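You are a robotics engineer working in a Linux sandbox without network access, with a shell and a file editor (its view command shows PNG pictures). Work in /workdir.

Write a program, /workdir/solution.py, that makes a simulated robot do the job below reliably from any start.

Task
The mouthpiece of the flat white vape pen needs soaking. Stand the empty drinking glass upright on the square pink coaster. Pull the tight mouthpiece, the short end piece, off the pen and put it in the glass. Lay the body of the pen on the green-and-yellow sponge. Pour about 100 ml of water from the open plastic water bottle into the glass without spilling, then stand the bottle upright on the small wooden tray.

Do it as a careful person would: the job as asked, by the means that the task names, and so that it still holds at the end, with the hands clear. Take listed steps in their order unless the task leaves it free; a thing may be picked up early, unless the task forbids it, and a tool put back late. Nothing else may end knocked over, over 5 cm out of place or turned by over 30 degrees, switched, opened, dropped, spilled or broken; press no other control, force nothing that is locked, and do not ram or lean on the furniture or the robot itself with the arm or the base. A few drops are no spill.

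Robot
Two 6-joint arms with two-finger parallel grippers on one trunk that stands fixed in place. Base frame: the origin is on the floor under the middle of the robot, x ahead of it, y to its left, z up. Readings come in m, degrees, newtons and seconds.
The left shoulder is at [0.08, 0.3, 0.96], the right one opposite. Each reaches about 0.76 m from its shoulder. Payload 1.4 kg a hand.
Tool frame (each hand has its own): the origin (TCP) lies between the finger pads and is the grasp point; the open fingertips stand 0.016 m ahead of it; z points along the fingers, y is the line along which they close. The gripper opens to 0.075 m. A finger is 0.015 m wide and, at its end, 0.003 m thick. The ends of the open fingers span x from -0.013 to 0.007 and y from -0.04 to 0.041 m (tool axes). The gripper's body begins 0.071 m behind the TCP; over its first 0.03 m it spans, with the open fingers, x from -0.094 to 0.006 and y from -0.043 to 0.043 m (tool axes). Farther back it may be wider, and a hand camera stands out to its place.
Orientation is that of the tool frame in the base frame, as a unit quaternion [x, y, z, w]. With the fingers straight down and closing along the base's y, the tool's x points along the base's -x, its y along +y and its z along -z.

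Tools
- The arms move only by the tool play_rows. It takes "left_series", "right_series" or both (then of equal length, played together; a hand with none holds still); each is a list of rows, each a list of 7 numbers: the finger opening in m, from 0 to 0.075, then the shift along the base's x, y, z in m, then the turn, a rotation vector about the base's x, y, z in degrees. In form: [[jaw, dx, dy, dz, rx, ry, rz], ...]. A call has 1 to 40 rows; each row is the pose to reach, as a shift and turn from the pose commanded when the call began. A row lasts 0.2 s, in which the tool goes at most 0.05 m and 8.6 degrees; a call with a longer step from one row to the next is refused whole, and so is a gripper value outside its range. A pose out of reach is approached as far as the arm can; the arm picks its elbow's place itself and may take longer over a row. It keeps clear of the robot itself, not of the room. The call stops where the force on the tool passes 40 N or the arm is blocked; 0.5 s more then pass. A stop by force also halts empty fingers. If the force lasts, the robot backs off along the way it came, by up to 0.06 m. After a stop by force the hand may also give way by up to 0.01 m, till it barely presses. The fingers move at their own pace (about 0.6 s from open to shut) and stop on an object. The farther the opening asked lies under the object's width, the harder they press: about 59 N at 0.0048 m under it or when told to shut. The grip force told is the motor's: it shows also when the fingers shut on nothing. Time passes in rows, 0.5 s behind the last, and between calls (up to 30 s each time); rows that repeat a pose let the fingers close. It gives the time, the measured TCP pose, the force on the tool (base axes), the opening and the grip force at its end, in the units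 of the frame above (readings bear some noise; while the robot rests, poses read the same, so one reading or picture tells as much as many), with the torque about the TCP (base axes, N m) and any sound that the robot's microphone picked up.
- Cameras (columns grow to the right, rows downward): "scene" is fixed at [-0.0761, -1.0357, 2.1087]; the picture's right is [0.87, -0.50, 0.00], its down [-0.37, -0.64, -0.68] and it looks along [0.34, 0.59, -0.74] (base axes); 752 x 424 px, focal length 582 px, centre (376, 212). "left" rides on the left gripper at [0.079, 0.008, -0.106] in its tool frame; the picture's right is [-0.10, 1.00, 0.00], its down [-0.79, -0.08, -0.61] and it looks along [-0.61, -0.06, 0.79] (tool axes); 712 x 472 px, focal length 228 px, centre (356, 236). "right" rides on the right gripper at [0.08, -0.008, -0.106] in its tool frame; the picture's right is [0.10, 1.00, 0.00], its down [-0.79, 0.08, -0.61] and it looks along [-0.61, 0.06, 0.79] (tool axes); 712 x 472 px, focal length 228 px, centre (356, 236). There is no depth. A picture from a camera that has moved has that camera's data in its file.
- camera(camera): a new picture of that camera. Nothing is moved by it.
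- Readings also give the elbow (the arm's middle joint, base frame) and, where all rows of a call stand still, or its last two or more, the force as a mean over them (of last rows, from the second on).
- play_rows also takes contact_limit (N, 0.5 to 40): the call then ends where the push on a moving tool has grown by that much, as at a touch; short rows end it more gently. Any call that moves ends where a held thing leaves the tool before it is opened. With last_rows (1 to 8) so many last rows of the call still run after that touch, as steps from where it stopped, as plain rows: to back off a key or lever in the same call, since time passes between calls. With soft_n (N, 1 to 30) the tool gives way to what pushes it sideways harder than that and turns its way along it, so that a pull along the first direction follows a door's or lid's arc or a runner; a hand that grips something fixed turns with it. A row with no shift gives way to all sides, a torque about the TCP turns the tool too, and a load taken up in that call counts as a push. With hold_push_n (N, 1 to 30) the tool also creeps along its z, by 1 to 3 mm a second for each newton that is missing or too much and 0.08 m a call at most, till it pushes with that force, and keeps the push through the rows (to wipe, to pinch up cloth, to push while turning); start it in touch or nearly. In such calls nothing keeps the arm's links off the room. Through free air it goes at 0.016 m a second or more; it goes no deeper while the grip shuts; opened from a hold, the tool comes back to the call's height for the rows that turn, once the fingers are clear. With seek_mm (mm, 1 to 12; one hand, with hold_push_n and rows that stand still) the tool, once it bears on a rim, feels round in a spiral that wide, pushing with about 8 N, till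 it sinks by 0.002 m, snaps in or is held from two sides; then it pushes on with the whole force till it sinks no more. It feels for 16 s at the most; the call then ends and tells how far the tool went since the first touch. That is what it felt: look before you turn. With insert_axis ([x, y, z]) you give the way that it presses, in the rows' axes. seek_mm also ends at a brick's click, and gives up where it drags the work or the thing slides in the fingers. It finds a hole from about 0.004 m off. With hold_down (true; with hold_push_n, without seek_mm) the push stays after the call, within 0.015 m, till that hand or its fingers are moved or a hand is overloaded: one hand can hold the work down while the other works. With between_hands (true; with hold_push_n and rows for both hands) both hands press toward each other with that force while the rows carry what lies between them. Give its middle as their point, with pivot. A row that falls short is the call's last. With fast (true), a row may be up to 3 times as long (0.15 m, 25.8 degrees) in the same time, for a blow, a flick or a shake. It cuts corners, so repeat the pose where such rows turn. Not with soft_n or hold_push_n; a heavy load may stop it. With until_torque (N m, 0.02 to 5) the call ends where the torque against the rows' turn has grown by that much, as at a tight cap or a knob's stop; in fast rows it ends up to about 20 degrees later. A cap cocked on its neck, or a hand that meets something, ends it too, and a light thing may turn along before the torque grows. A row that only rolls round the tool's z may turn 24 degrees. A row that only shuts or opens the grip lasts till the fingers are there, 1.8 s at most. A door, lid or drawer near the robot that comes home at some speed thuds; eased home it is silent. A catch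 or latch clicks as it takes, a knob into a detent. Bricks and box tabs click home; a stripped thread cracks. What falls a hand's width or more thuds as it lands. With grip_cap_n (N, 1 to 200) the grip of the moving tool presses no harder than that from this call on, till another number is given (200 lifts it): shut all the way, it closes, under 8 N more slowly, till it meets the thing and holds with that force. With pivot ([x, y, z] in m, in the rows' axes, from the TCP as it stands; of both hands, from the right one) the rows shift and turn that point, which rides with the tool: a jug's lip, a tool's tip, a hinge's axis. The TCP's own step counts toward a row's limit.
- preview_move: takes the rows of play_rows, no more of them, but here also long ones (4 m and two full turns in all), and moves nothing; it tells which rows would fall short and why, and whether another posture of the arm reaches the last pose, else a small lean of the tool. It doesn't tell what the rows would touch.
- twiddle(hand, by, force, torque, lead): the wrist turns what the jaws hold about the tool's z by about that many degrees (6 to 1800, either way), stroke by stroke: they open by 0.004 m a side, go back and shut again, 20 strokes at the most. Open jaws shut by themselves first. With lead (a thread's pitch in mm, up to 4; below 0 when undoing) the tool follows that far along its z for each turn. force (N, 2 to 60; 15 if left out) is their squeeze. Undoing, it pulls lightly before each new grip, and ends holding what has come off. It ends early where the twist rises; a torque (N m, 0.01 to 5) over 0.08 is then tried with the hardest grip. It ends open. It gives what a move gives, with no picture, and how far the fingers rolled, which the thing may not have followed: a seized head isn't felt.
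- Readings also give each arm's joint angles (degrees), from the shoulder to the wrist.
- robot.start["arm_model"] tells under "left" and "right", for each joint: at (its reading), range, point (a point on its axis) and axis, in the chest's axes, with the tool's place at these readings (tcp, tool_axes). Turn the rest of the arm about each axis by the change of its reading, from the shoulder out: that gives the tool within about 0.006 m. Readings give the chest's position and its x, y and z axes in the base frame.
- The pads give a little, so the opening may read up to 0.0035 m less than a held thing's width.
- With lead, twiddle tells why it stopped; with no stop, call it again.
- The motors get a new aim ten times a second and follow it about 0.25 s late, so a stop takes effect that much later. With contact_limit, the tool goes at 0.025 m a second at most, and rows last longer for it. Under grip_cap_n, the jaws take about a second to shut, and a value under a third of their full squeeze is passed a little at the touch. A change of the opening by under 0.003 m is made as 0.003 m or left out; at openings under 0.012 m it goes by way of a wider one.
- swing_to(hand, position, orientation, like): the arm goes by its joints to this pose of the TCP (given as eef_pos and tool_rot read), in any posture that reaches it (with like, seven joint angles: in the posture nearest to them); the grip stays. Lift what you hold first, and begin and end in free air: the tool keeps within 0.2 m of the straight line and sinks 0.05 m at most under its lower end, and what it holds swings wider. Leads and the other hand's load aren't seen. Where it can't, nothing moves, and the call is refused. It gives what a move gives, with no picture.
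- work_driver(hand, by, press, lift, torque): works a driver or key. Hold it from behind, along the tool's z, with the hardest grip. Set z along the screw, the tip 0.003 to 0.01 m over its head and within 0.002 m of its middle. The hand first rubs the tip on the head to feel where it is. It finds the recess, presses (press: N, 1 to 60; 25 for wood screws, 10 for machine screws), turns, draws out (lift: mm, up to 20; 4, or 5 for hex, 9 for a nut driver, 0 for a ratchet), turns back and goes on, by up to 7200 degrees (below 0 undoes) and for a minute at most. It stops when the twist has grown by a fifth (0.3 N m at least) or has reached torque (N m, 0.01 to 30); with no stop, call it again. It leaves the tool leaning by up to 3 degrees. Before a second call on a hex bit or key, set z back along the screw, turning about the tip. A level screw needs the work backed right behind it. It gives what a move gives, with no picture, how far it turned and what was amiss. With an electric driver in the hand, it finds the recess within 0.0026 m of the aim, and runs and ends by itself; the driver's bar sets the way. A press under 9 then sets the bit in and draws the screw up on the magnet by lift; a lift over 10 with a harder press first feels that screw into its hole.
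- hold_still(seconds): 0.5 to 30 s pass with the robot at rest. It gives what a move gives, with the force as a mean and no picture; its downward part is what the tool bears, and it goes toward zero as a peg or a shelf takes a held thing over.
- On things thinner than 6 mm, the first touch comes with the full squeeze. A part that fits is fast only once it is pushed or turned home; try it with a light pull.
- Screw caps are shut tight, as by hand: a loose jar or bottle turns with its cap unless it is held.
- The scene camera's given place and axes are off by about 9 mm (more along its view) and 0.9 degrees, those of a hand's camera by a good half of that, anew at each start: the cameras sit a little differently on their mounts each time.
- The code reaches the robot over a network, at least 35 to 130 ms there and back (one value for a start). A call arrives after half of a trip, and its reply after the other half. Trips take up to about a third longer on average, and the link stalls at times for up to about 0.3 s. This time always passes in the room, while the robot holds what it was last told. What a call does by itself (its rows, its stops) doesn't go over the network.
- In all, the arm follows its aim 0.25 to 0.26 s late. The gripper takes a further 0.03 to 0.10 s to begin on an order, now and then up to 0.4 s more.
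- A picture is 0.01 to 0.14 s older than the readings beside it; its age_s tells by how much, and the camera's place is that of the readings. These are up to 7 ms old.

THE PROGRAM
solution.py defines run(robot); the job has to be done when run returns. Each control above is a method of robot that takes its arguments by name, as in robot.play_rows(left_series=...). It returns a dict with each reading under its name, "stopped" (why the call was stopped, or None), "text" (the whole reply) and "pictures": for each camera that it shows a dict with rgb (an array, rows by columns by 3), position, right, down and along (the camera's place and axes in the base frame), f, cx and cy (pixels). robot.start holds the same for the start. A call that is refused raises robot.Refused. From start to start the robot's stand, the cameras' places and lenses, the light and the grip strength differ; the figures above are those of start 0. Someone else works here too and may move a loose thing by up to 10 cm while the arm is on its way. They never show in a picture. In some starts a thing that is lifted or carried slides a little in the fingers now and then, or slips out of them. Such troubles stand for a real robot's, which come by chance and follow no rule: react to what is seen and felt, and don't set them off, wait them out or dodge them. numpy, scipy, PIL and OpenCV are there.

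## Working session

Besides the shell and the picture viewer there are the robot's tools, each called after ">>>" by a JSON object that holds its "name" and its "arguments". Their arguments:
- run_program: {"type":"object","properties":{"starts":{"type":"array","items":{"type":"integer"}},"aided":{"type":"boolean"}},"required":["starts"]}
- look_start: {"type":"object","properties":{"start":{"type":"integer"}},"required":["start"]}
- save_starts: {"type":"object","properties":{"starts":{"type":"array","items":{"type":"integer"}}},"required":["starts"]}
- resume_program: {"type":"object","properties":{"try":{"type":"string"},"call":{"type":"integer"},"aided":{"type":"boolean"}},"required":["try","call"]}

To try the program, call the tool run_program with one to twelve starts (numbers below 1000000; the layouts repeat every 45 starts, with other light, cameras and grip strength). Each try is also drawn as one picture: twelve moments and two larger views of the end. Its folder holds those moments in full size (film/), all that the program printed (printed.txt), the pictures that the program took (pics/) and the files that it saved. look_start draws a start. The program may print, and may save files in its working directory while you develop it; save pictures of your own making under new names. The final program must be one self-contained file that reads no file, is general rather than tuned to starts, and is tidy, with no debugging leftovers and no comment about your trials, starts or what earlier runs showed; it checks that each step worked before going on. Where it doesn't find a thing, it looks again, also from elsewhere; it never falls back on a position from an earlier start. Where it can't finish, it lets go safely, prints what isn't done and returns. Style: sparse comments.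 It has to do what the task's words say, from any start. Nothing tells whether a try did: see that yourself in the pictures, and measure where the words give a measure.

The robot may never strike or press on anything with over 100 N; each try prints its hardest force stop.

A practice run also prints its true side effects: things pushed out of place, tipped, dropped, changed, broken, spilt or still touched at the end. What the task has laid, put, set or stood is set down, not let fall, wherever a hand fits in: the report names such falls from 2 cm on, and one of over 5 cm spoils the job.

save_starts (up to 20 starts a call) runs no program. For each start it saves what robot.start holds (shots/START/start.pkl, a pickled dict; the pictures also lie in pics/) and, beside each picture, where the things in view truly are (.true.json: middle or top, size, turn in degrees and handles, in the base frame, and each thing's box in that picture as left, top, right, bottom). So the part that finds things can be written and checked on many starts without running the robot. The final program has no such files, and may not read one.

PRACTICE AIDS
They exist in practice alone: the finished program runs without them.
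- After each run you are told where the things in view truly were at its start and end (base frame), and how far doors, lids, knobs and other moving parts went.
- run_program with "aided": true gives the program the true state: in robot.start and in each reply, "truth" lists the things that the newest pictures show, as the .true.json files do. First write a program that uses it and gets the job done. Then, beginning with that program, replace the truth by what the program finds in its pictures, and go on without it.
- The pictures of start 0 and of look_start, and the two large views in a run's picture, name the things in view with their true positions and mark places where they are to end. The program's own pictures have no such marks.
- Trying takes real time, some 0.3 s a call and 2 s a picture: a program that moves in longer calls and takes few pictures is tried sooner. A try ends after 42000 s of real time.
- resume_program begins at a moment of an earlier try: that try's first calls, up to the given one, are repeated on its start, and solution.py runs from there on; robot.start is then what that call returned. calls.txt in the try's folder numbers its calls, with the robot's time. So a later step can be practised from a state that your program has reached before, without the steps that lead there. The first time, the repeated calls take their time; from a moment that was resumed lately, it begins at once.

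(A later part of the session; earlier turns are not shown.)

>>> {"name": "run_program", "arguments": {"starts": [2,5,8,11,12,13], "aided": true}}

```text
start 2: the program ran to its end; ended at 386 s after 256 calls; force stops 0; side effects: cell dish was pushed out of place; picture: runs/016_start2/film.png
truly, at the start (base frame, m): drinking glass middle [0.48, -0.17, 0.796], turned -90.0 degrees; coaster middle [0.61, -0.05, 0.752], turned -90.0 degrees; vape pen middle [0.459, 0.332, 0.756], turned 68.0 degrees; vape mouthpiece middle [0.509, 0.312, 0.756], turned 68.0 degrees; sponge middle [0.45, -0.04, 0.766]; water bottle middle [0.62, -0.21, 0.856], turned -90.0 degrees; wooden tray middle [0.48, -0.3, 0.756], turned 0.0 degrees; end of the coiled cable middle [0.396, 0.418, 0.756], turned -79.0 degrees; studio headphones middle [0.482, 0.145, 0.792], turned -66.0 degrees; headphone cable middle [0.393, 0.35, 0.655]; B5 piano key middle [0.655, 0.356, 0.792], turned to -0.0 degrees (shut 0.0, open 3.0); C6 piano key middle [0.664, 0.335, 0.792], turned to -0.0 degrees (shut 0.0, open 3.0); A5 piano key middle [0.656, 0.381, 0.792], turned to -0.0 degrees (shut 0.0, open 3.0); G5 piano key middle [0.657, 0.407, 0.792], turned to -0.0 degrees (shut 0.0, open 3.0); F5 piano key middle [0.657, 0.432, 0.792], turned to -0.0 degrees (shut 0.0, open 3.0); A sharp 5 piano key middle [0.692, 0.366, 0.798], turned to -0.0 degrees (shut 0.0, open 3.0)
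truly, at the end (base frame, m): drinking glass middle [0.616, -0.049, 0.8], turned 9.0 degrees; coaster middle [0.618, -0.049, 0.752], turned -85.0 degrees; vape pen middle [0.45, -0.033, 0.788], turned -11.0 degrees; sponge middle [0.45, -0.04, 0.766]; water bottle middle [0.615, -0.211, 0.856], turned -92.0 degrees; wooden tray middle [0.451, -0.365, 0.756], turned -14.0 degrees; studio headphones middle [0.482, 0.145, 0.792], turned -66.0 degrees; end of the coiled cable middle [0.396, 0.418, 0.756], turned -79.0 degrees; headphone cable middle [0.393, 0.35, 0.655]; B5 piano key middle [0.655, 0.356, 0.792], turned to -0.0 degrees (shut 0.0, open 3.0); C6 piano key middle [0.664, 0.335, 0.792], turned to -0.0 degrees (shut 0.0, open 3.0); A5 piano key middle [0.656, 0.381, 0.792], turned to -0.0 degrees (shut 0.0, open 3.0); G5 piano key middle [0.657, 0.407, 0.792], turned to -0.0 degrees (shut 0.0, open 3.0); F5 piano key middle [0.657, 0.432, 0.792], turned to -0.0 degrees (shut 0.0, open 3.0); A sharp 5 piano key middle [0.692, 0.366, 0.798], turned to -0.0 degrees (shut 0.0, open 3.0); E5 piano key middle [0.659, 0.451, 0.792], turned to -0.0 degrees (shut 0.0, open 3.0)
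truly, parts that move: B5 piano key turns from 0 (shut) to 3 (open) degrees: -0 at the start, -0 to -0 on the way, -0 at the end; C6 piano key turns from 0 (shut) to 3 (open) degrees: -0 at the start, -0 to -0 on the way, -0 at the end; A5 piano key turns from 0 (shut) to 3 (open) degrees: -0 at the start, -0 to -0 on the way, -0 at the end; G5 piano key turns from 0 (shut) to 3 (open) degrees: -0 at the start, -0 to -0 on the way, -0 at the end; F5 piano key turns from 0 (shut) to 3 (open) degrees: -0 at the start, -0 to -0 on the way, -0 at the end; A sharp 5 piano key turns from 0 (shut) to 3 (open) degrees: -0 at the start, -0 to -0 on the way, -0 at the end; E5 piano key turns from 0 (shut) to 3 (open) degrees: -0 at the start, -0 to -0 on the way, -0 at the end; D5 piano key turns from 0 (shut) to 3 (open) degrees: -0 at the start, -0 to -0 on the way, -0 at the end
Not done: standing the bottle on the tray (the tray is not to be seen)

start 5: the program ran to its end; ended at 352 s after 239 calls; force stops 0; side effects: none; picture: runs/016_start5/film.png
truly, at the start (base frame, m): drinking glass middle [0.53, -0.22, 0.796], turned -90.0 degrees; coaster middle [0.66, -0.1, 0.752], turned -90.0 degrees; vape pen middle [0.509, 0.282, 0.756], turned 68.0 degrees; vape mouthpiece middle [0.559, 0.262, 0.756], turned 68.0 degrees; sponge middle [0.5, -0.09, 0.766]; water bottle middle [0.67, -0.26, 0.856], turned -90.0 degrees; wooden tray middle [0.53, -0.35, 0.756], turned 0.0 degrees; end of the coiled cable middle [0.446, 0.368, 0.756], turned -79.0 degrees; headphone cable middle [0.443, 0.3, 0.655]; studio headphones middle [0.532, 0.095, 0.792], turned -66.0 degrees; chequered mouse pad middle [0.584, 0.522, 0.751], turned -91.0 degrees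; B5 piano key middle [0.705, 0.306, 0.792], turned to -0.0 degrees (shut 0.0, open 3.0); computer mouse middle [0.554, 0.563, 0.763], turned -89.0 degrees; A5 piano key middle [0.706, 0.331, 0.792], turned to -0.0 degrees (shut 0.0, open 3.0); G5 piano key middle [0.707, 0.357, 0.792], turned to -0.0 degrees (shut 0.0, open 3.0); C6 piano key middle [0.714, 0.285, 0.792], turned to -0.0 degrees (shut 0.0, open 3.0)
truly, at the end (base frame, m): drinking glass middle [0.658, -0.097, 0.8], turned -84.0 degrees; coaster middle [0.66, -0.1, 0.752], turned -90.0 degrees; vape pen middle [0.496, -0.088, 0.788], turned 34.0 degrees; sponge middle [0.5, -0.09, 0.766]; water bottle middle [0.671, -0.261, 0.856], turned -90.0 degrees; wooden tray middle [0.53, -0.35, 0.756], turned 0.0 degrees; end of the coiled cable middle [0.446, 0.368, 0.756], turned -79.0 degrees; studio headphones middle [0.532, 0.095, 0.792], turned -66.0 degrees; headphone cable middle [0.443, 0.3, 0.655]; B5 piano key middle [0.705, 0.306, 0.792], turned to -0.0 degrees (shut 0.0, open 3.0); A5 piano key middle [0.706, 0.331, 0.792], turned to -0.0 degrees (shut 0.0, open 3.0); C6 piano key middle [0.714, 0.285, 0.792], turned to -0.0 degrees (shut 0.0, open 3.0)
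truly, parts that move: B5 piano key turns from 0 (shut) to 3 (open) degrees: -0 at the start, -0 to -0 on the way, -0 at the end; A5 piano key turns from 0 (shut) to 3 (open) degrees: -0 at the start, -0 to -0 on the way, -0 at the end; G5 piano key turns from 0 (shut) to 3 (open) degrees: -0 at the start, -0 to -0 on the way, -0 at the end; C6 piano key turns from 0 (shut) to 3 (open) degrees: -0 at the start, -0 to -0 on the way, -0 at the end; menu mouse button slides from 0 (shut) to 1 (open) mm: -0 at the start, -0 to -0 on the way, -0 at the end; main mouse button slides from 0 (shut) to 1 (open) mm: -0 at the start, -0 to -0 on the way, -0 at the end; D5 piano key turns from 0 (shut) to 3 (open) degrees: -0 at the start, -0 to -0 on the way, -0 at the end; E5 piano key turns from 0 (shut) to 3 (open) degrees: -0 at the start, -0 to -0 on the way, -0 at the end
Not done: standing the bottle on the tray (the tray does not stay in sight)

start 8: the program ran to its end; ended at 224 s after 145 calls; force stops 0; side effects: none; picture: runs/016_start8/film.png
truly, at the start (base frame, m): drinking glass middle [0.53, -0.27, 0.796], turned -90.0 degrees; coaster middle [0.66, -0.15, 0.752], turned -90.0 degrees; vape pen middle [0.509, 0.232, 0.756], turned 68.0 degrees; vape mouthpiece middle [0.559, 0.212, 0.756], turned 68.0 degrees; sponge middle [0.5, -0.14, 0.766]; water bottle middle [0.67, -0.31, 0.856], turned -90.0 degrees; wooden tray middle [0.53, -0.4, 0.756], turned 0.0 degrees; end of the coiled cable middle [0.446, 0.318, 0.756], turned -79.0 degrees; headphone cable middle [0.443, 0.25, 0.655]; studio headphones middle [0.532, 0.045, 0.792], turned -66.0 degrees; computer mouse middle [0.554, 0.513, 0.763], turned -89.0 degrees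; chequered mouse pad middle [0.584, 0.472, 0.751], turned -91.0 degrees; A5 piano key middle [0.706, 0.281, 0.792], turned to -0.0 degrees (shut 0.0, open 3.0); G5 piano key middle [0.707, 0.307, 0.792], turned to -0.0 degrees (shut 0.0, open 3.0); B5 piano key middle [0.705, 0.256, 0.792], turned to -0.0 degrees (shut 0.0, open 3.0); F5 piano key middle [0.707, 0.332, 0.792], turned to -0.0 degrees (shut 0.0, open 3.0)
truly, at the end (base frame, m): drinking glass middle [0.66, -0.147, 0.8], turned -81.0 degrees; coaster middle [0.66, -0.15, 0.752], turned -90.0 degrees; vape pen middle [0.513, 0.231, 0.756], turned 67.0 degrees; vape mouthpiece middle [0.517, -0.143, 0.795], turned 30.0 degrees; sponge middle [0.5, -0.14, 0.766]; water bottle middle [0.67, -0.31, 0.856], turned -90.0 degrees; wooden tray middle [0.53, -0.4, 0.756], turned 0.0 degrees; end of the coiled cable middle [0.446, 0.318, 0.756], turned -79.0 degrees; studio headphones middle [0.532, 0.045, 0.792], turned -66.0 degrees; headphone cable middle [0.443, 0.25, 0.655]; computer mouse middle [0.554, 0.513, 0.763], turned -89.0 degrees; chequered mouse pad middle [0.584, 0.472, 0.751], turned -91.0 degrees; menu mouse button middle [0.587, 0.5, 0.764], slid to -0.0 (shut 0.0, open 0.001); B5 piano key middle [0.705, 0.256, 0.792], turned to -0.0 degrees (shut 0.0, open 3.0); A5 piano key middle [0.706, 0.281, 0.792], turned to -0.0 degrees (shut 0.0, open 3.0); G5 piano key middle [0.707, 0.307, 0.792], turned to -0.0 degrees (shut 0.0, open 3.0)
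truly, parts that move: A5 piano key turns from 0 (shut) to 3 (open) degrees: -0 at the start, -0 to -0 on the way, -0 at the end; G5 piano key turns from 0 (shut) to 3 (open) degrees: -0 at the start, -0 to -0 on the way, -0 at the end; B5 piano key turns from 0 (shut) to 3 (open) degrees: -0 at the start, -0 to -0 on the way, -0 at the end; F5 piano key turns from 0 (shut) to 3 (open) degrees: -0 at the start, -0 to -0 on the way, -0 at the end; menu mouse button slides from 0 (shut) to 1 (open) mm: -0 at the start, -0 to -0 on the way, -0 at the end; main mouse button slides from 0 (shut) to 1 (open) mm: -0 at the start, -0 to -0 on the way, -0 at the end; B4 piano key turns from 0 (shut) to 3 (open) degrees: -0 at the start, -0 to -0 on the way, -0 at the end; C5 piano key turns from 0 (shut) to 3 (open) degrees: -0 at the start, -0 to -0 on the way, -0 at the end
Not done: putting the mouthpiece in the glass, laying the pen's body on the sponge, pouring the water, standing the bottle on the tray (the glass does not stay in sight)

start 11: the program ran to its end; ended at 347 s after 235 calls; force stops 0; side effects: none; picture: runs/016_start11/film.png
truly, at the start (base frame, m): drinking glass middle [0.43, -0.27, 0.796], turned -90.0 degrees; coaster middle [0.56, -0.15, 0.752], turned -90.0 degrees; vape pen middle [0.409, 0.232, 0.756], turned 68.0 degrees; vape mouthpiece middle [0.459, 0.212, 0.756], turned 68.0 degrees; sponge middle [0.4, -0.14, 0.766]; water bottle middle [0.57, -0.31, 0.856], turned -90.0 degrees; wooden tray middle [0.43, -0.4, 0.756], turned 0.0 degrees; end of the coiled cable middle [0.346, 0.318, 0.756], turned -79.0 degrees; G5 piano key middle [0.607, 0.307, 0.792], turned to -0.0 degrees (shut 0.0, open 3.0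); A5 piano key middle [0.606, 0.281, 0.792], turned to -0.0 degrees (shut 0.0, open 3.0); F5 piano key middle [0.607, 0.332, 0.792], turned to -0.0 degrees (shut 0.0, open 3.0); B5 piano key middle [0.605, 0.256, 0.792], turned to -0.0 degrees (shut 0.0, open 3.0); chequered mouse pad middle [0.484, 0.472, 0.751], turned -91.0 degrees; E5 piano key middle [0.609, 0.351, 0.792], turned to -0.0 degrees (shut 0.0, open 3.0); D5 piano key middle [0.61, 0.376, 0.792], turned to -0.0 degrees (shut 0.0, open 3.0); C6 piano key middle [0.614, 0.235, 0.792], turned to -0.0 degrees (shut 0.0, open 3.0)
truly, at the end (base frame, m): drinking glass middle [0.56, -0.15, 0.8], turned -80.0 degrees; coaster middle [0.56, -0.15, 0.752], turned -90.0 degrees; vape pen middle [0.399, -0.129, 0.788], turned -7.0 degrees; sponge middle [0.4, -0.14, 0.766]; water bottle middle [0.571, -0.312, 0.856], turned -87.0 degrees; wooden tray middle [0.43, -0.4, 0.756], turned 0.0 degrees; studio headphones middle [0.432, 0.045, 0.792], turned -66.0 degrees; B5 piano key middle [0.605, 0.256, 0.792], turned to -0.0 degrees (shut 0.0, open 3.0); A5 piano key middle [0.606, 0.281, 0.792], turned to -0.0 degrees (shut 0.0, open 3.0); G5 piano key middle [0.607, 0.307, 0.792], turned to -0.0 degrees (shut 0.0, open 3.0); headphone cable middle [0.343, 0.25, 0.655]; C6 piano key middle [0.614, 0.235, 0.792], turned to -0.0 degrees (shut 0.0, open 3.0); F5 piano key middle [0.607, 0.332, 0.792], turned to -0.0 degrees (shut 0.0, open 3.0); E5 piano key middle [0.609, 0.351, 0.792], turned to -0.0 degrees (shut 0.0, open 3.0); chequered mouse pad middle [0.484, 0.472, 0.751], turned -91.0 degrees; computer mouse middle [0.454, 0.513, 0.763], turned -89.0 degrees
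truly, parts that move: G5 piano key turns from 0 (shut) to 3 (open) degrees: -0 at the start, -0 to -0 on the way, -0 at the end; A5 piano key turns from 0 (shut) to 3 (open) degrees: -0 at the start, -0 to -0 on the way, -0 at the end; F5 piano key turns from 0 (shut) to 3 (open) degrees: -0 at the start, -0 to -0 on the way, -0 at the end; B5 piano key turns from 0 (shut) to 3 (open) degrees: -0 at the start, -0 to -0 on the way, -0 at the end; E5 piano key turns from 0 (shut) to 3 (open) degrees: -0 at the start, -0 to -0 on the way, -0 at the end; D5 piano key turns from 0 (shut) to 3 (open) degrees: -0 at the start, -0 to -0 on the way, -0 at the end; C6 piano key turns from 0 (shut) to 3 (open) degrees: -0 at the start, -0 to -0 on the way, -0 at the end; B4 piano key turns from 0 (shut) to 3 (open) degrees: -0 at the start, -0 to -0 on the way, -0 at the end
Not done: standing the bottle on the tray (the tray does not stay in sight)

start 12: the program ran to its end; ended at 231 s after 149 calls; force stops 0; side effects: none; picture: runs/016_start12/film.png
truly, at the start (base frame, m): drinking glass middle [0.53, -0.27, 0.796], turned -90.0 degrees; coaster middle [0.66, -0.15, 0.752], turned -90.0 degrees; vape pen middle [0.509, 0.232, 0.756], turned 68.0 degrees; vape mouthpiece middle [0.559, 0.212, 0.756], turned 68.0 degrees; sponge middle [0.5, -0.14, 0.766]; water bottle middle [0.67, -0.31, 0.856], turned -90.0 degrees; wooden tray middle [0.53, -0.4, 0.756], turned 0.0 degrees; end of the coiled cable middle [0.446, 0.318, 0.756], turned -79.0 degrees; headphone cable middle [0.443, 0.25, 0.655]; studio headphones middle [0.532, 0.045, 0.792], turned -66.0 degrees; computer mouse middle [0.554, 0.513, 0.763], turned -89.0 degrees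; chequered mouse pad middle [0.584, 0.472, 0.751], turned -91.0 degrees; menu mouse button middle [0.587, 0.5, 0.764], slid to -0.0 (shut 0.0, open 0.001); main mouse button middle [0.587, 0.527, 0.763], slid to -0.0 (shut 0.0, open 0.001); G5 piano key middle [0.707, 0.307, 0.792], turned to -0.0 degrees (shut 0.0, open 3.0); A5 piano key middle [0.706, 0.281, 0.792], turned to -0.0 degrees (shut 0.0, open 3.0)
truly, at the end (base frame, m): drinking glass middle [0.658, -0.149, 0.8], turned -85.0 degrees; coaster middle [0.66, -0.15, 0.752], turned -90.0 degrees; vape pen middle [0.509, 0.231, 0.756], turned 67.0 degrees; vape mouthpiece middle [0.513, -0.135, 0.795], turned 26.0 degrees; sponge middle [0.5, -0.14, 0.766]; water bottle middle [0.67, -0.31, 0.856], turned -90.0 degrees; wooden tray middle [0.53, -0.4, 0.756], turned 0.0 degrees; end of the coiled cable middle [0.446, 0.318, 0.756], turned -79.0 degrees; studio headphones middle [0.532, 0.045, 0.792], turned -66.0 degrees; headphone cable middle [0.443, 0.25, 0.655]; computer mouse middle [0.554, 0.513, 0.763], turned -89.0 degrees; chequered mouse pad middle [0.584, 0.472, 0.751], turned -91.0 degrees; menu mouse button middle [0.587, 0.5, 0.764], slid to -0.0 (shut 0.0, open 0.001); B5 piano key middle [0.705, 0.256, 0.792], turned to -0.0 degrees (shut 0.0, open 3.0); A5 piano key middle [0.706, 0.281, 0.792], turned to -0.0 degrees (shut 0.0, open 3.0); G5 piano key middle [0.707, 0.307, 0.792], turned to -0.0 degrees (shut 0.0, open 3.0)
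truly, parts that move: menu mouse button slides from 0 (shut) to 1 (open) mm: -0 at the start, -0 to -0 on the way, -0 at the end; main mouse button slides from 0 (shut) to 1 (open) mm: -0 at the start, -0 to -0 on the way, -0 at the end; G5 piano key turns from 0 (shut) to 3 (open) degrees: -0 at the start, -0 to -0 on the way, -0 at the end; A5 piano key turns from 0 (shut) to 3 (open) degrees: -0 at the start, -0 to -0 on the way, -0 at the end; B4 piano key turns from 0 (shut) to 3 (open) degrees: -0 at the start, -0 to -0 on the way, -0 at the end; C5 piano key turns from 0 (shut) to 3 (open) degrees: -0 at the start, -0 to -0 on the way, -0 at the end; A4 piano key turns from 0 (shut) to 3 (open) degrees: -0 at the start, -0 to -0 on the way, -0 at the end; right arrow key slides from 0 (shut) to 1 (open) mm: -0 at the start, -0 to -0 on the way, -0 at the end
Not done: putting the mouthpiece in the glass, laying the pen's body on the sponge, pouring the water, standing the bottle on the tray (the glass does not stay in sight)

start 13: the program ran to its end; ended at 352 s after 231 calls; force stops 0; side effects: none; picture: runs/016_start13/film.png
truly, at the start (base frame, m): drinking glass middle [0.53, -0.22, 0.796], turned -90.0 degrees; coaster middle [0.66, -0.1, 0.752], turned -90.0 degrees; vape pen middle [0.509, 0.282, 0.756], turned 68.0 degrees; vape mouthpiece middle [0.559, 0.262, 0.756], turned 68.0 degrees; sponge middle [0.5, -0.09, 0.766]; water bottle middle [0.67, -0.26, 0.856], turned -90.0 degrees; wooden tray middle [0.53, -0.35, 0.756], turned 0.0 degrees; end of the coiled cable middle [0.446, 0.368, 0.756], turned -79.0 degrees; studio headphones middle [0.532, 0.095, 0.792], turned -66.0 degrees; headphone cable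 middle [0.443, 0.3, 0.655]; chequered mouse pad middle [0.584, 0.522, 0.751], turned -91.0 degrees; B5 piano key middle [0.705, 0.306, 0.792], turned to -0.0 degrees (shut 0.0, open 3.0); A5 piano key middle [0.706, 0.331, 0.792], turned to -0.0 degrees (shut 0.0, open 3.0); computer mouse middle [0.554, 0.563, 0.763], turned -89.0 degrees; G5 piano key middle [0.707, 0.357, 0.792], turned to -0.0 degrees (shut 0.0, open 3.0); C6 piano key middle [0.714, 0.285, 0.792], turned to -0.0 degrees (shut 0.0, open 3.0)
truly, at the end (base frame, m): drinking glass middle [0.659, -0.096, 0.8], turned -84.0 degrees; coaster middle [0.66, -0.1, 0.752], turned -90.0 degrees; vape pen middle [0.5, -0.087, 0.788], turned 3.0 degrees; sponge middle [0.5, -0.09, 0.766]; water bottle middle [0.671, -0.26, 0.856], turned -90.0 degrees; wooden tray middle [0.53, -0.35, 0.756], turned 0.0 degrees; end of the coiled cable middle [0.446, 0.368, 0.756], turned -79.0 degrees; studio headphones middle [0.532, 0.095, 0.792], turned -66.0 degrees; headphone cable middle [0.443, 0.3, 0.655]; B5 piano key middle [0.705, 0.306, 0.792], turned to -0.0 degrees (shut 0.0, open 3.0); A5 piano key middle [0.706, 0.331, 0.792], turned to -0.0 degrees (shut 0.0, open 3.0); C6 piano key middle [0.714, 0.285, 0.792], turned to -0.0 degrees (shut 0.0, open 3.0)
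truly, parts that move: B5 piano key turns from 0 (shut) to 3 (open) degrees: -0 at the start, -0 to -0 on the way, -0 at the end; A5 piano key turns from 0 (shut) to 3 (open) degrees: -0 at the start, -0 to -0 on the way, -0 at the end; G5 piano key turns from 0 (shut) to 3 (open) degrees: -0 at the start, -0 to -0 on the way, -0 at the end; C6 piano key turns from 0 (shut) to 3 (open) degrees: -0 at the start, -0 to -0 on the way, -0 at the end; menu mouse button slides from 0 (shut) to 1 (open) mm: -0 at the start, -0 to -0 on the way, -0 at the end; main mouse button slides from 0 (shut) to 1 (open) mm: -0 at the start, -0 to -0 on the way, -0 at the end; E5 piano key turns from 0 (shut) to 3 (open) degrees: -0 at the start, -0 to -0 on the way, -0 at the end; F5 piano key turns from 0 (shut) to 3 (open) degrees: -0 at the start, -0 to -0 on the way, -0 at the end
Not done: standing the bottle on the tray (the tray does not stay in sight)
```

```bash
cd /workdir && cat rep.py && python rep.py 016 2>&1 | head -150
```

```text
"""short report of dev runs"""
import sys,re,glob
for run in sorted(glob.glob(f'runs/{sys.argv[1]}_*')):
    L=open(run+'/log.txt').read(); g=lambda p:re.findall(p,L)
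    print(run[5:],'cal',g(r'cal (\d+ \S+)'),'big glances',[x for x in g(r'\[(\d+)\] glance (.*?) (\d+|inf) ') if float(x[2])>9],
      'REC',[(a,b[-95:-45] if len(b)>95 else b) for a,b in g(r'\[(\d+)\] RECOVER (.*)')],'pull',g(r'pull (\d+)'),'white',g(r'holds_mouthpiece (\S+)'),'sponge',g(r'lies_on_sponge (\S+)'),
      'rim',g(r'rim (\d\.\d\d)\S* (\[.*\])'),'lev',[round(1000*float(x)) for x in g(r'water_level (\S+)') if float(x)>.0045],'tilt',g(r'tilt (\S+)')[-1:],open(run+'/printed.txt').read()[-150:].strip())
016_start11 cal ['278 0.27'] big glances [('175', 'tray', 'inf'), ('184', 'tray', 'inf'), ('193', 'tray', 'inf'), ('202', 'tray', 'inf'), ('211', 'tray', 'inf'), ('220', 'tray', 'inf')] REC [] pull ['18'] white ['0.1389'] sponge ['0.0'] rim [('0.30', '[-1.4 -1.5 -1.1]')] lev [12, 18, 19, 20, 23, 26, 28, 27, 32, 36, 35, 37, 40, 43, 44] tilt ['85.6'] Not done: standing the bottle on the tray (the tray does not stay in sight)
016_start12 cal ['323 0.3'] big glances [('79', 'glass', '120'), ('89', 'glass', 'inf'), ('99', 'glass', 'inf'), ('109', 'glass', '120'), ('119', 'glass', 'inf'), ('129', 'glass', 'inf')] REC [] pull ['15'] white [] sponge [] rim [] lev [] tilt [] e mouthpiece in the glass, laying the pen's body on the sponge, pouring the water, standing the bottle on the tray (the glass does not stay in sight)
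016_start13 cal ['346 0.28'] big glances [('168', 'tray', 'inf'), ('177', 'tray', 'inf'), ('186', 'tray', 'inf'), ('195', 'tray', 'inf'), ('204', 'tray', 'inf'), ('213', 'tray', 'inf')] REC [] pull ['18'] white ['0.358'] sponge ['0.0001'] rim [('0.28', '[-0.6 -0.9 -0.7]')] lev [20, 26, 30, 32, 34, 34, 37, 36, 42, 42] tilt ['89.6'] Not done: standing the bottle on the tray (the tray does not stay in sight)
016_start2 cal ['306 0.27'] big glances [('87', 'coaster', '13'), ('142', 'sponge', '12'), ('151', 'bottle', '19'), ('153', 'bottle', 'inf'), ('221', 'tray', 'inf')] REC [('47', 'n row 15 (right hand): the held thing left the too'), ('76', 'in row 8 (right hand): the held thing left the too')] pull ['12'] white ['0.2531'] sponge ['0.0'] rim [('0.31', '[-0.2 -0.3  0.4]')] lev [18, 24, 31, 34, 38, 36, 40, 41] tilt ['86.6'] Not done: standing the bottle on the tray (the tray is not to be seen)
016_start5 cal ['274 0.3'] big glances [('176', 'tray', 'inf'), ('185', 'tray', 'inf'), ('194', 'tray', 'inf'), ('203', 'tray', 'inf'), ('212', 'tray', 'inf'), ('221', 'tray', 'inf')] REC [] pull ['15'] white ['0.2593'] sponge ['0.0003'] rim [('0.31', '[0.4 0.5 1.8]')] lev [12, 18, 22, 22, 27, 29, 31, 31, 32, 34, 36, 39, 40, 44] tilt ['88.6'] Not done: standing the bottle on the tray (the tray does not stay in sight)
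016_start8 cal ['222 0.26'] big glances [('76', 'glass', 'inf'), ('86', 'glass', 'inf'), ('96', 'glass', 'inf'), ('106', 'glass', 'inf'), ('116', 'glass', 'inf'), ('126', 'glass', 'inf')] REC [] pull ['15'] white [] sponge [] rim [] lev [] tilt [] e mouthpiece in the glass, laying the pen's body on the sponge, pouring the water, standing the bottle on the tray (the glass does not stay in sight)
```

```bash
cd /workdir && wc -l p[0-9]_*.py && cat p5_cell.py
```

```text
  182 p1_core.py
   73 p2_rig.py
  195 p3_calib.py
  206 p4_find.py
  235 p5_cell.py
  319 p6_job.py
 1210 total


# ---------------------------------------------------------------- moving among the things

# Poses for the survey, left hand then right: x, y, z, yaw, pitch, roll. Both hands visit the two in the middle.
SURVEY = [((0.36, 0.30, 1.02, 0, 15, 0), (0.36, -0.30, 1.02, 0, 15, 0)),
          ((0.48, 0.42, 1.02, 15, 30, 35), (0.48, 0.00, 1.04, 0, 40, 0)),
          ((0.32, 0.38, 1.06, -15, 25, -30), (0.38, 0.00, 1.02, 0, 20, 0)),
          ((0.40, 0.30, 0.96, -15, 8, 0), (0.44, -0.14, 1.02, 20, 25, 25)),
          ((0.52, 0.28, 1.06, -15, 50, 0), (0.52, -0.28, 1.06, 15, 50, 0)),
          ((0.48, 0.00, 1.04, 0, 40, 0), (0.48, -0.42, 1.02, -15, 30, -35)),
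          ((0.38, 0.00, 1.02, 0, 20, 0), (0.32, -0.38, 1.06, 15, 25, 30)),
          ((0.28, 0.16, 1.02, -20, 8, 20), (0.28, -0.16, 1.02, 20, 8, -20)),
          ((0.42, 0.24, 1.00, -35, 22, 0), (0.42, -0.28, 1.02, 35, 22, 0))]
ASTRAY = 0.03


def hand_balls(opening):
    """Balls (x, y, z, radius in tool axes) that cover the hand and its camera."""
    edges = [[(2, 1, 13, 4), (1, 3, -12, 5), (-4, 11, -46, 11)], [(-5, 1, 13, 4), (-24, 3, -13, 5), (-55, 8, -41, 9), (-85, 10, -54, 11)]]
    finger = [ball for edge in edges for a, b in zip(edge, edge[1:]) for ball in np.linspace(a, b, 4)]
    balls = [(x, side * (500 * opening + y), z, r) for x, y, z, r in finger for side in (1, -1)]
    balls += [(x, y, -80, 19) for x in (-78, -45, -10) for y in (-32, 0, 32)]
    balls += [(-45, 0, z, 40) for z in (-120, -160, -200)] + [(80, 0, -106, 22), (40, 0, -130, 20)]
    return np.array(balls) / 1000


def backed(T, distance):
    return shifted(T, -distance * T[:3, 2])


class Load:
    """What a hand holds: its pose in the tool's axes, balls that cover it, and a tool pose that would set it down."""

    def __init__(self, thing, hold, balls, width, refuge):
        self.thing, self.hold, self.width, self.refuge = thing, hold, width, refuge
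        self.balls = np.c_[apply(hold, balls[:, :3]), balls[:, 3]]


def cover(arm, opening):
    return np.vstack([hand_balls(opening), arm.load.balls]) if arm.load else hand_balls(opening)


class Cell:
    """Knows where the things are, and takes the hands to them."""

    def __init__(self, robot):
        self.rig = Rig(robot)
        self.left, self.right = self.rig.arms
        self.where = {}

    def other(self, arm):
        return self.right if arm is self.left else self.left

    def survey(self):
        views = [self.rig.look(arm) for arm in self.rig.arms]
        for pair in SURVEY:
            self.rig.move({arm: pose(p[:3], facing(*p[3:])) for arm, p in zip(self.rig.arms, pair)})
            views += [self.rig.look(arm) for arm in self.rig.arms]
        points, error = calibrate(self.rig.arms, views)
        self.table = table_height(points)
        self.clutter = dark_clutter(views, self.table)
        for thing in THINGS:
            place = thing.find(views, [0.58, 0, self.table], [0.25, 0.55])
            if place is not None:
                self.where[thing] = place
                if thing.height > 0.02:
                    self.clutter = self.clutter[np.linalg.norm(self.clutter - place[:3, 3], axis=1) > 0.07]
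        return views, error

    def obstacles(self, arm, skip):
        other = self.other(arm)
        balls = cover(other, other.opening)
        shell = (balls[:, None, :3] + balls[:, None, 3:] * np.vstack([np.eye(3), -np.eye(3)])).reshape(-1, 3)
        return cKDTree(np.vstack([self.clutter] + [apply(other.pose, shell)] * (other not in skip)
                                 + [apply(T, thing.bulk) for thing, T in self.where.items() if thing not in skip]))

    def room(self, tree, balls, poses):
        """For each pose, how far the balls stay from all else; what rides at the fingers may come down to the table."""
        centres = np.array([apply(T, balls[:, :3]) for T in poses])
        above = np.where((balls[:, 2] < -0.06) & (np.abs(balls[:, 0]) > 0.005), centres[..., 2] - self.table, 1)
        return (np.minimum(tree.query(centres, distance_upper_bound=0.1)[0], above) - balls[:, 3]).min(1)

    def choose(self, arm, options, opening, skip=(), wanted=0.02):
        """The first of the options (lists of poses) that leaves the hand and the joints room, or else the roomiest."""
        tree, balls = self.obstacles(arm, skip), cover(arm, opening)
        best, chosen = 0, None
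        for option in options:
            merit = min(1, (self.room(tree, balls, option).min() + 0.004) / wanted)
            if merit > best:
                merit = min(merit, arm.slack(*option) / 8)
            if merit > best:
                best, chosen = merit + 0.03, option
            if best >= 1:
                break
        if chosen is None:
            raise Failed(f'the {arm.name} hand has no room or reach')
        return chosen

    def travel(self, arm, goal, skip=(), speed=0.12):
        """Go to a pose by the shortest way that keeps clear."""
        tree, balls = self.obstacles(arm, skip), cover(arm, max(arm.opening, arm.jaw))
        start, ahead = arm.pose, level(arm.bearing(goal[:3, 3]))
        ends = self.room(tree, balls, [start, goal]) - 0.003
        detours = [up * Z - back * ahead + aside * np.cross(Z, ahead) for up in (0, 0.03, 0.06, 0.1, 0.15, 0.2)
                   for back in (0, 0.06, 0.12) for aside in (0, 0.06, -0.06)]
        routes = [route for d in sorted(detours, key=np.linalg.norm)
                  for route in ([shifted(blend(start, goal, 0.5), d)], [shifted(start, d), shifted(goal, d)])]
        best, chosen = -np.inf, None
        for route in routes:
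            stops = [start, *route, goal]
            poses = [blend(A, B, share) for A, B in zip(stops, stops[1:]) for share in np.linspace(0, 1, 12)]
            wanted = np.min([[0.03] * len(poses)] + [[end + 0.25 * gap(T, E)[0] for T in poses]
                                                     for end, E in zip(ends, (start, goal))], 0)
            merit = (self.room(tree, balls, poses) - wanted).min()
            if merit > best + 0.002 and arm.slack(*poses[5::6]) > 0:
                best, chosen = merit, route
            if best >= -0.002:
                break
        if best < -0.028:
            raise Failed(f'the {arm.name} hand finds no free way')
        self.go(arm, chosen + [goal], speed=speed)

    def go(self, arm, route, exact=False, **options):
        """Move through free air; a stop or a lost load calls for a new attempt."""
        stop = self.rig.settle(arm, route, **options) if exact else self.rig.move({arm: route}, **options)
        if stop or self.lost(arm):
            raise Retry(f'the {arm.name} arm was stopped: {stop or "its load is gone"}')

    def look(self, arm):
        """A picture; where it is bright, there is no black clutter near by."""
        view = self.rig.look(arm)
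        if not arm.load:
            bright = cv2.erode(np.uint8(view.shade > -0.9) & view.free, np.ones((7, 7), np.uint8))
            columns, rows = np.clip(view.project(self.clutter), 0, np.array(bright.shape[::-1]) - 1).astype(int).T
            far = np.linalg.norm(self.clutter - view.camera[:3, 3], axis=1) > 0.25
            self.clutter = self.clutter[far | (bright[rows, columns] == 0)]
        return view

    def glance(self, arm, thing):
        """Look at a thing, and note its place unless it is far from the last one; gives how far it is from that."""
        old, view = self.where[thing], self.look(arm)
        place = thing.find([view], old[:3, 3], [0.12, 0.12], old)
        if place is None:
            return np.inf
        if thing in (GLASS, BOTTLE):
            closer, quality = (LABEL if thing is BOTTLE else GLASS).fit([view], seen_along(view, place), (1, 1, 1, 0, 0, 0))
            place = closer if quality > 0.25 else place
        turned = wrap(heading(place[:3, 0]) - heading(old[:3, 0]), thing.period) if thing.period else 0
        shift = max(np.linalg.norm((place - old)[:2, 3]), 0.001 * abs(turned))
        if shift < ASTRAY:
            self.where[thing] = place
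        return shift

    def search(self, arm, thing):
        """Look for a thing from several sides: round its last place first, then all over this arm's part of the table."""
        if arm.load and not self.other(arm).load:
            self.search(self.other(arm), thing)
            return self.park(self.other(arm))
        spots = [self.where[thing][:3, 3]] if thing in self.where else []
        spots += [np.array([0.55, arm.side * y, self.table]) for y in (0.25, 0.05, 0.42)]
        for spot in spots:
            views = []
            for swing, rise in ((-30, 0), (30, 0), (0, 0.04)):
                aims = ([backed(pose(spot + 0.6 * thing.height * Z, facing(arm.bearing(spot) + swing * share, pitch)), far + rise)]
                        for far in (0.16, 0.2, 0.25, 0.32) for pitch in (20, 30, 40, 50) for share in (1, 0.5))
                self.travel(arm, self.choose(arm, aims, arm.opening, wanted=0.07)[0])
                views.append(self.look(arm))
            place = thing.find(views, spot, [0.18, 0.18])
            if place is not None:
                self.where[thing] = place
                return None
        raise Failed(f'the {thing.name} is not to be seen')

    def approach(self, arm, thing, plan, skip=(), speed=0.12):
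        """Go through the planned poses, looking at each; start anew if the thing has moved. Gives the last pose."""
        for attempt in range(6):
            if thing not in self.where:
                self.search(arm, thing)
            try:
                *stations, last = plan()
            except Failed:
                if attempt > 1:
                    raise
                self.search(arm, thing)
                continue
            planned = self.where[thing][:3, 3]
            for number, station in enumerate(stations):
                station = shifted(station, self.where[thing][:3, 3] - planned)
                if number:
                    self.go(arm, station, speed=0.08)
                else:
                    self.travel(arm, station, skip, speed)
                shift = self.glance(arm, thing)
                if shift >= ASTRAY:
                    self.search(arm, thing)
                if shift > 0.014:
                    break
            else:
                return shifted(last, self.where[thing][:3, 3] - planned)
        raise Failed(f'the {thing.name} does not stay in sight')

    def lower(self, arm, goal):
        """Go down to about a pose, until something bears the hand or its load."""
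        self.go(arm, shifted(goal, 0.008 * Z), exact=True, speed=0.06)
        for depth in (0.002, 0.006, 0.01, 0.014):
            self.go(arm, shifted(goal, -depth * Z), speed=0.02)
            if arm.pose[2, 3] > goal[2, 3] - depth + 0.0035:
                break

    def take(self, arm, load, force=200):
        """Shut the fingers, and check by their opening that they hold the thing."""
        jaw = arm.jaw
        self.rig.grip(arm, 0, force)
        if not 0.6 * load.width < arm.opening < load.width + 0.005:
            self.rig.grip(arm, jaw)
            self.rig.move({arm: backed(arm.pose, 0.08)}, speed=0.06)
            raise Retry(f'the fingers missed the {load.thing.name}')
        arm.load = load
        self.where.pop(load.thing, None)

    def lost(self, arm):
        return arm.load is not None and arm.opening < 0.5 * arm.load.width

    def release(self, arm, jaw, height):
        """Let go of a load that now rests at this height."""
        if arm.push.any():
            self.rig.move({arm: arm.pose}, pushes={arm: np.zeros(3)})
        place = arm.pose @ arm.load.hold
        self.where[arm.load.thing] = pose(np.r_[place[:2, 3], height], turn(Z, heading(place[:3, 0])))
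        self.rig.grip(arm, jaw)
        arm.load = None

    def park(self, arm):
        self.travel(arm, pose([0.33, 0.26 * arm.side, self.table + 0.27], facing(0, 18)))
```

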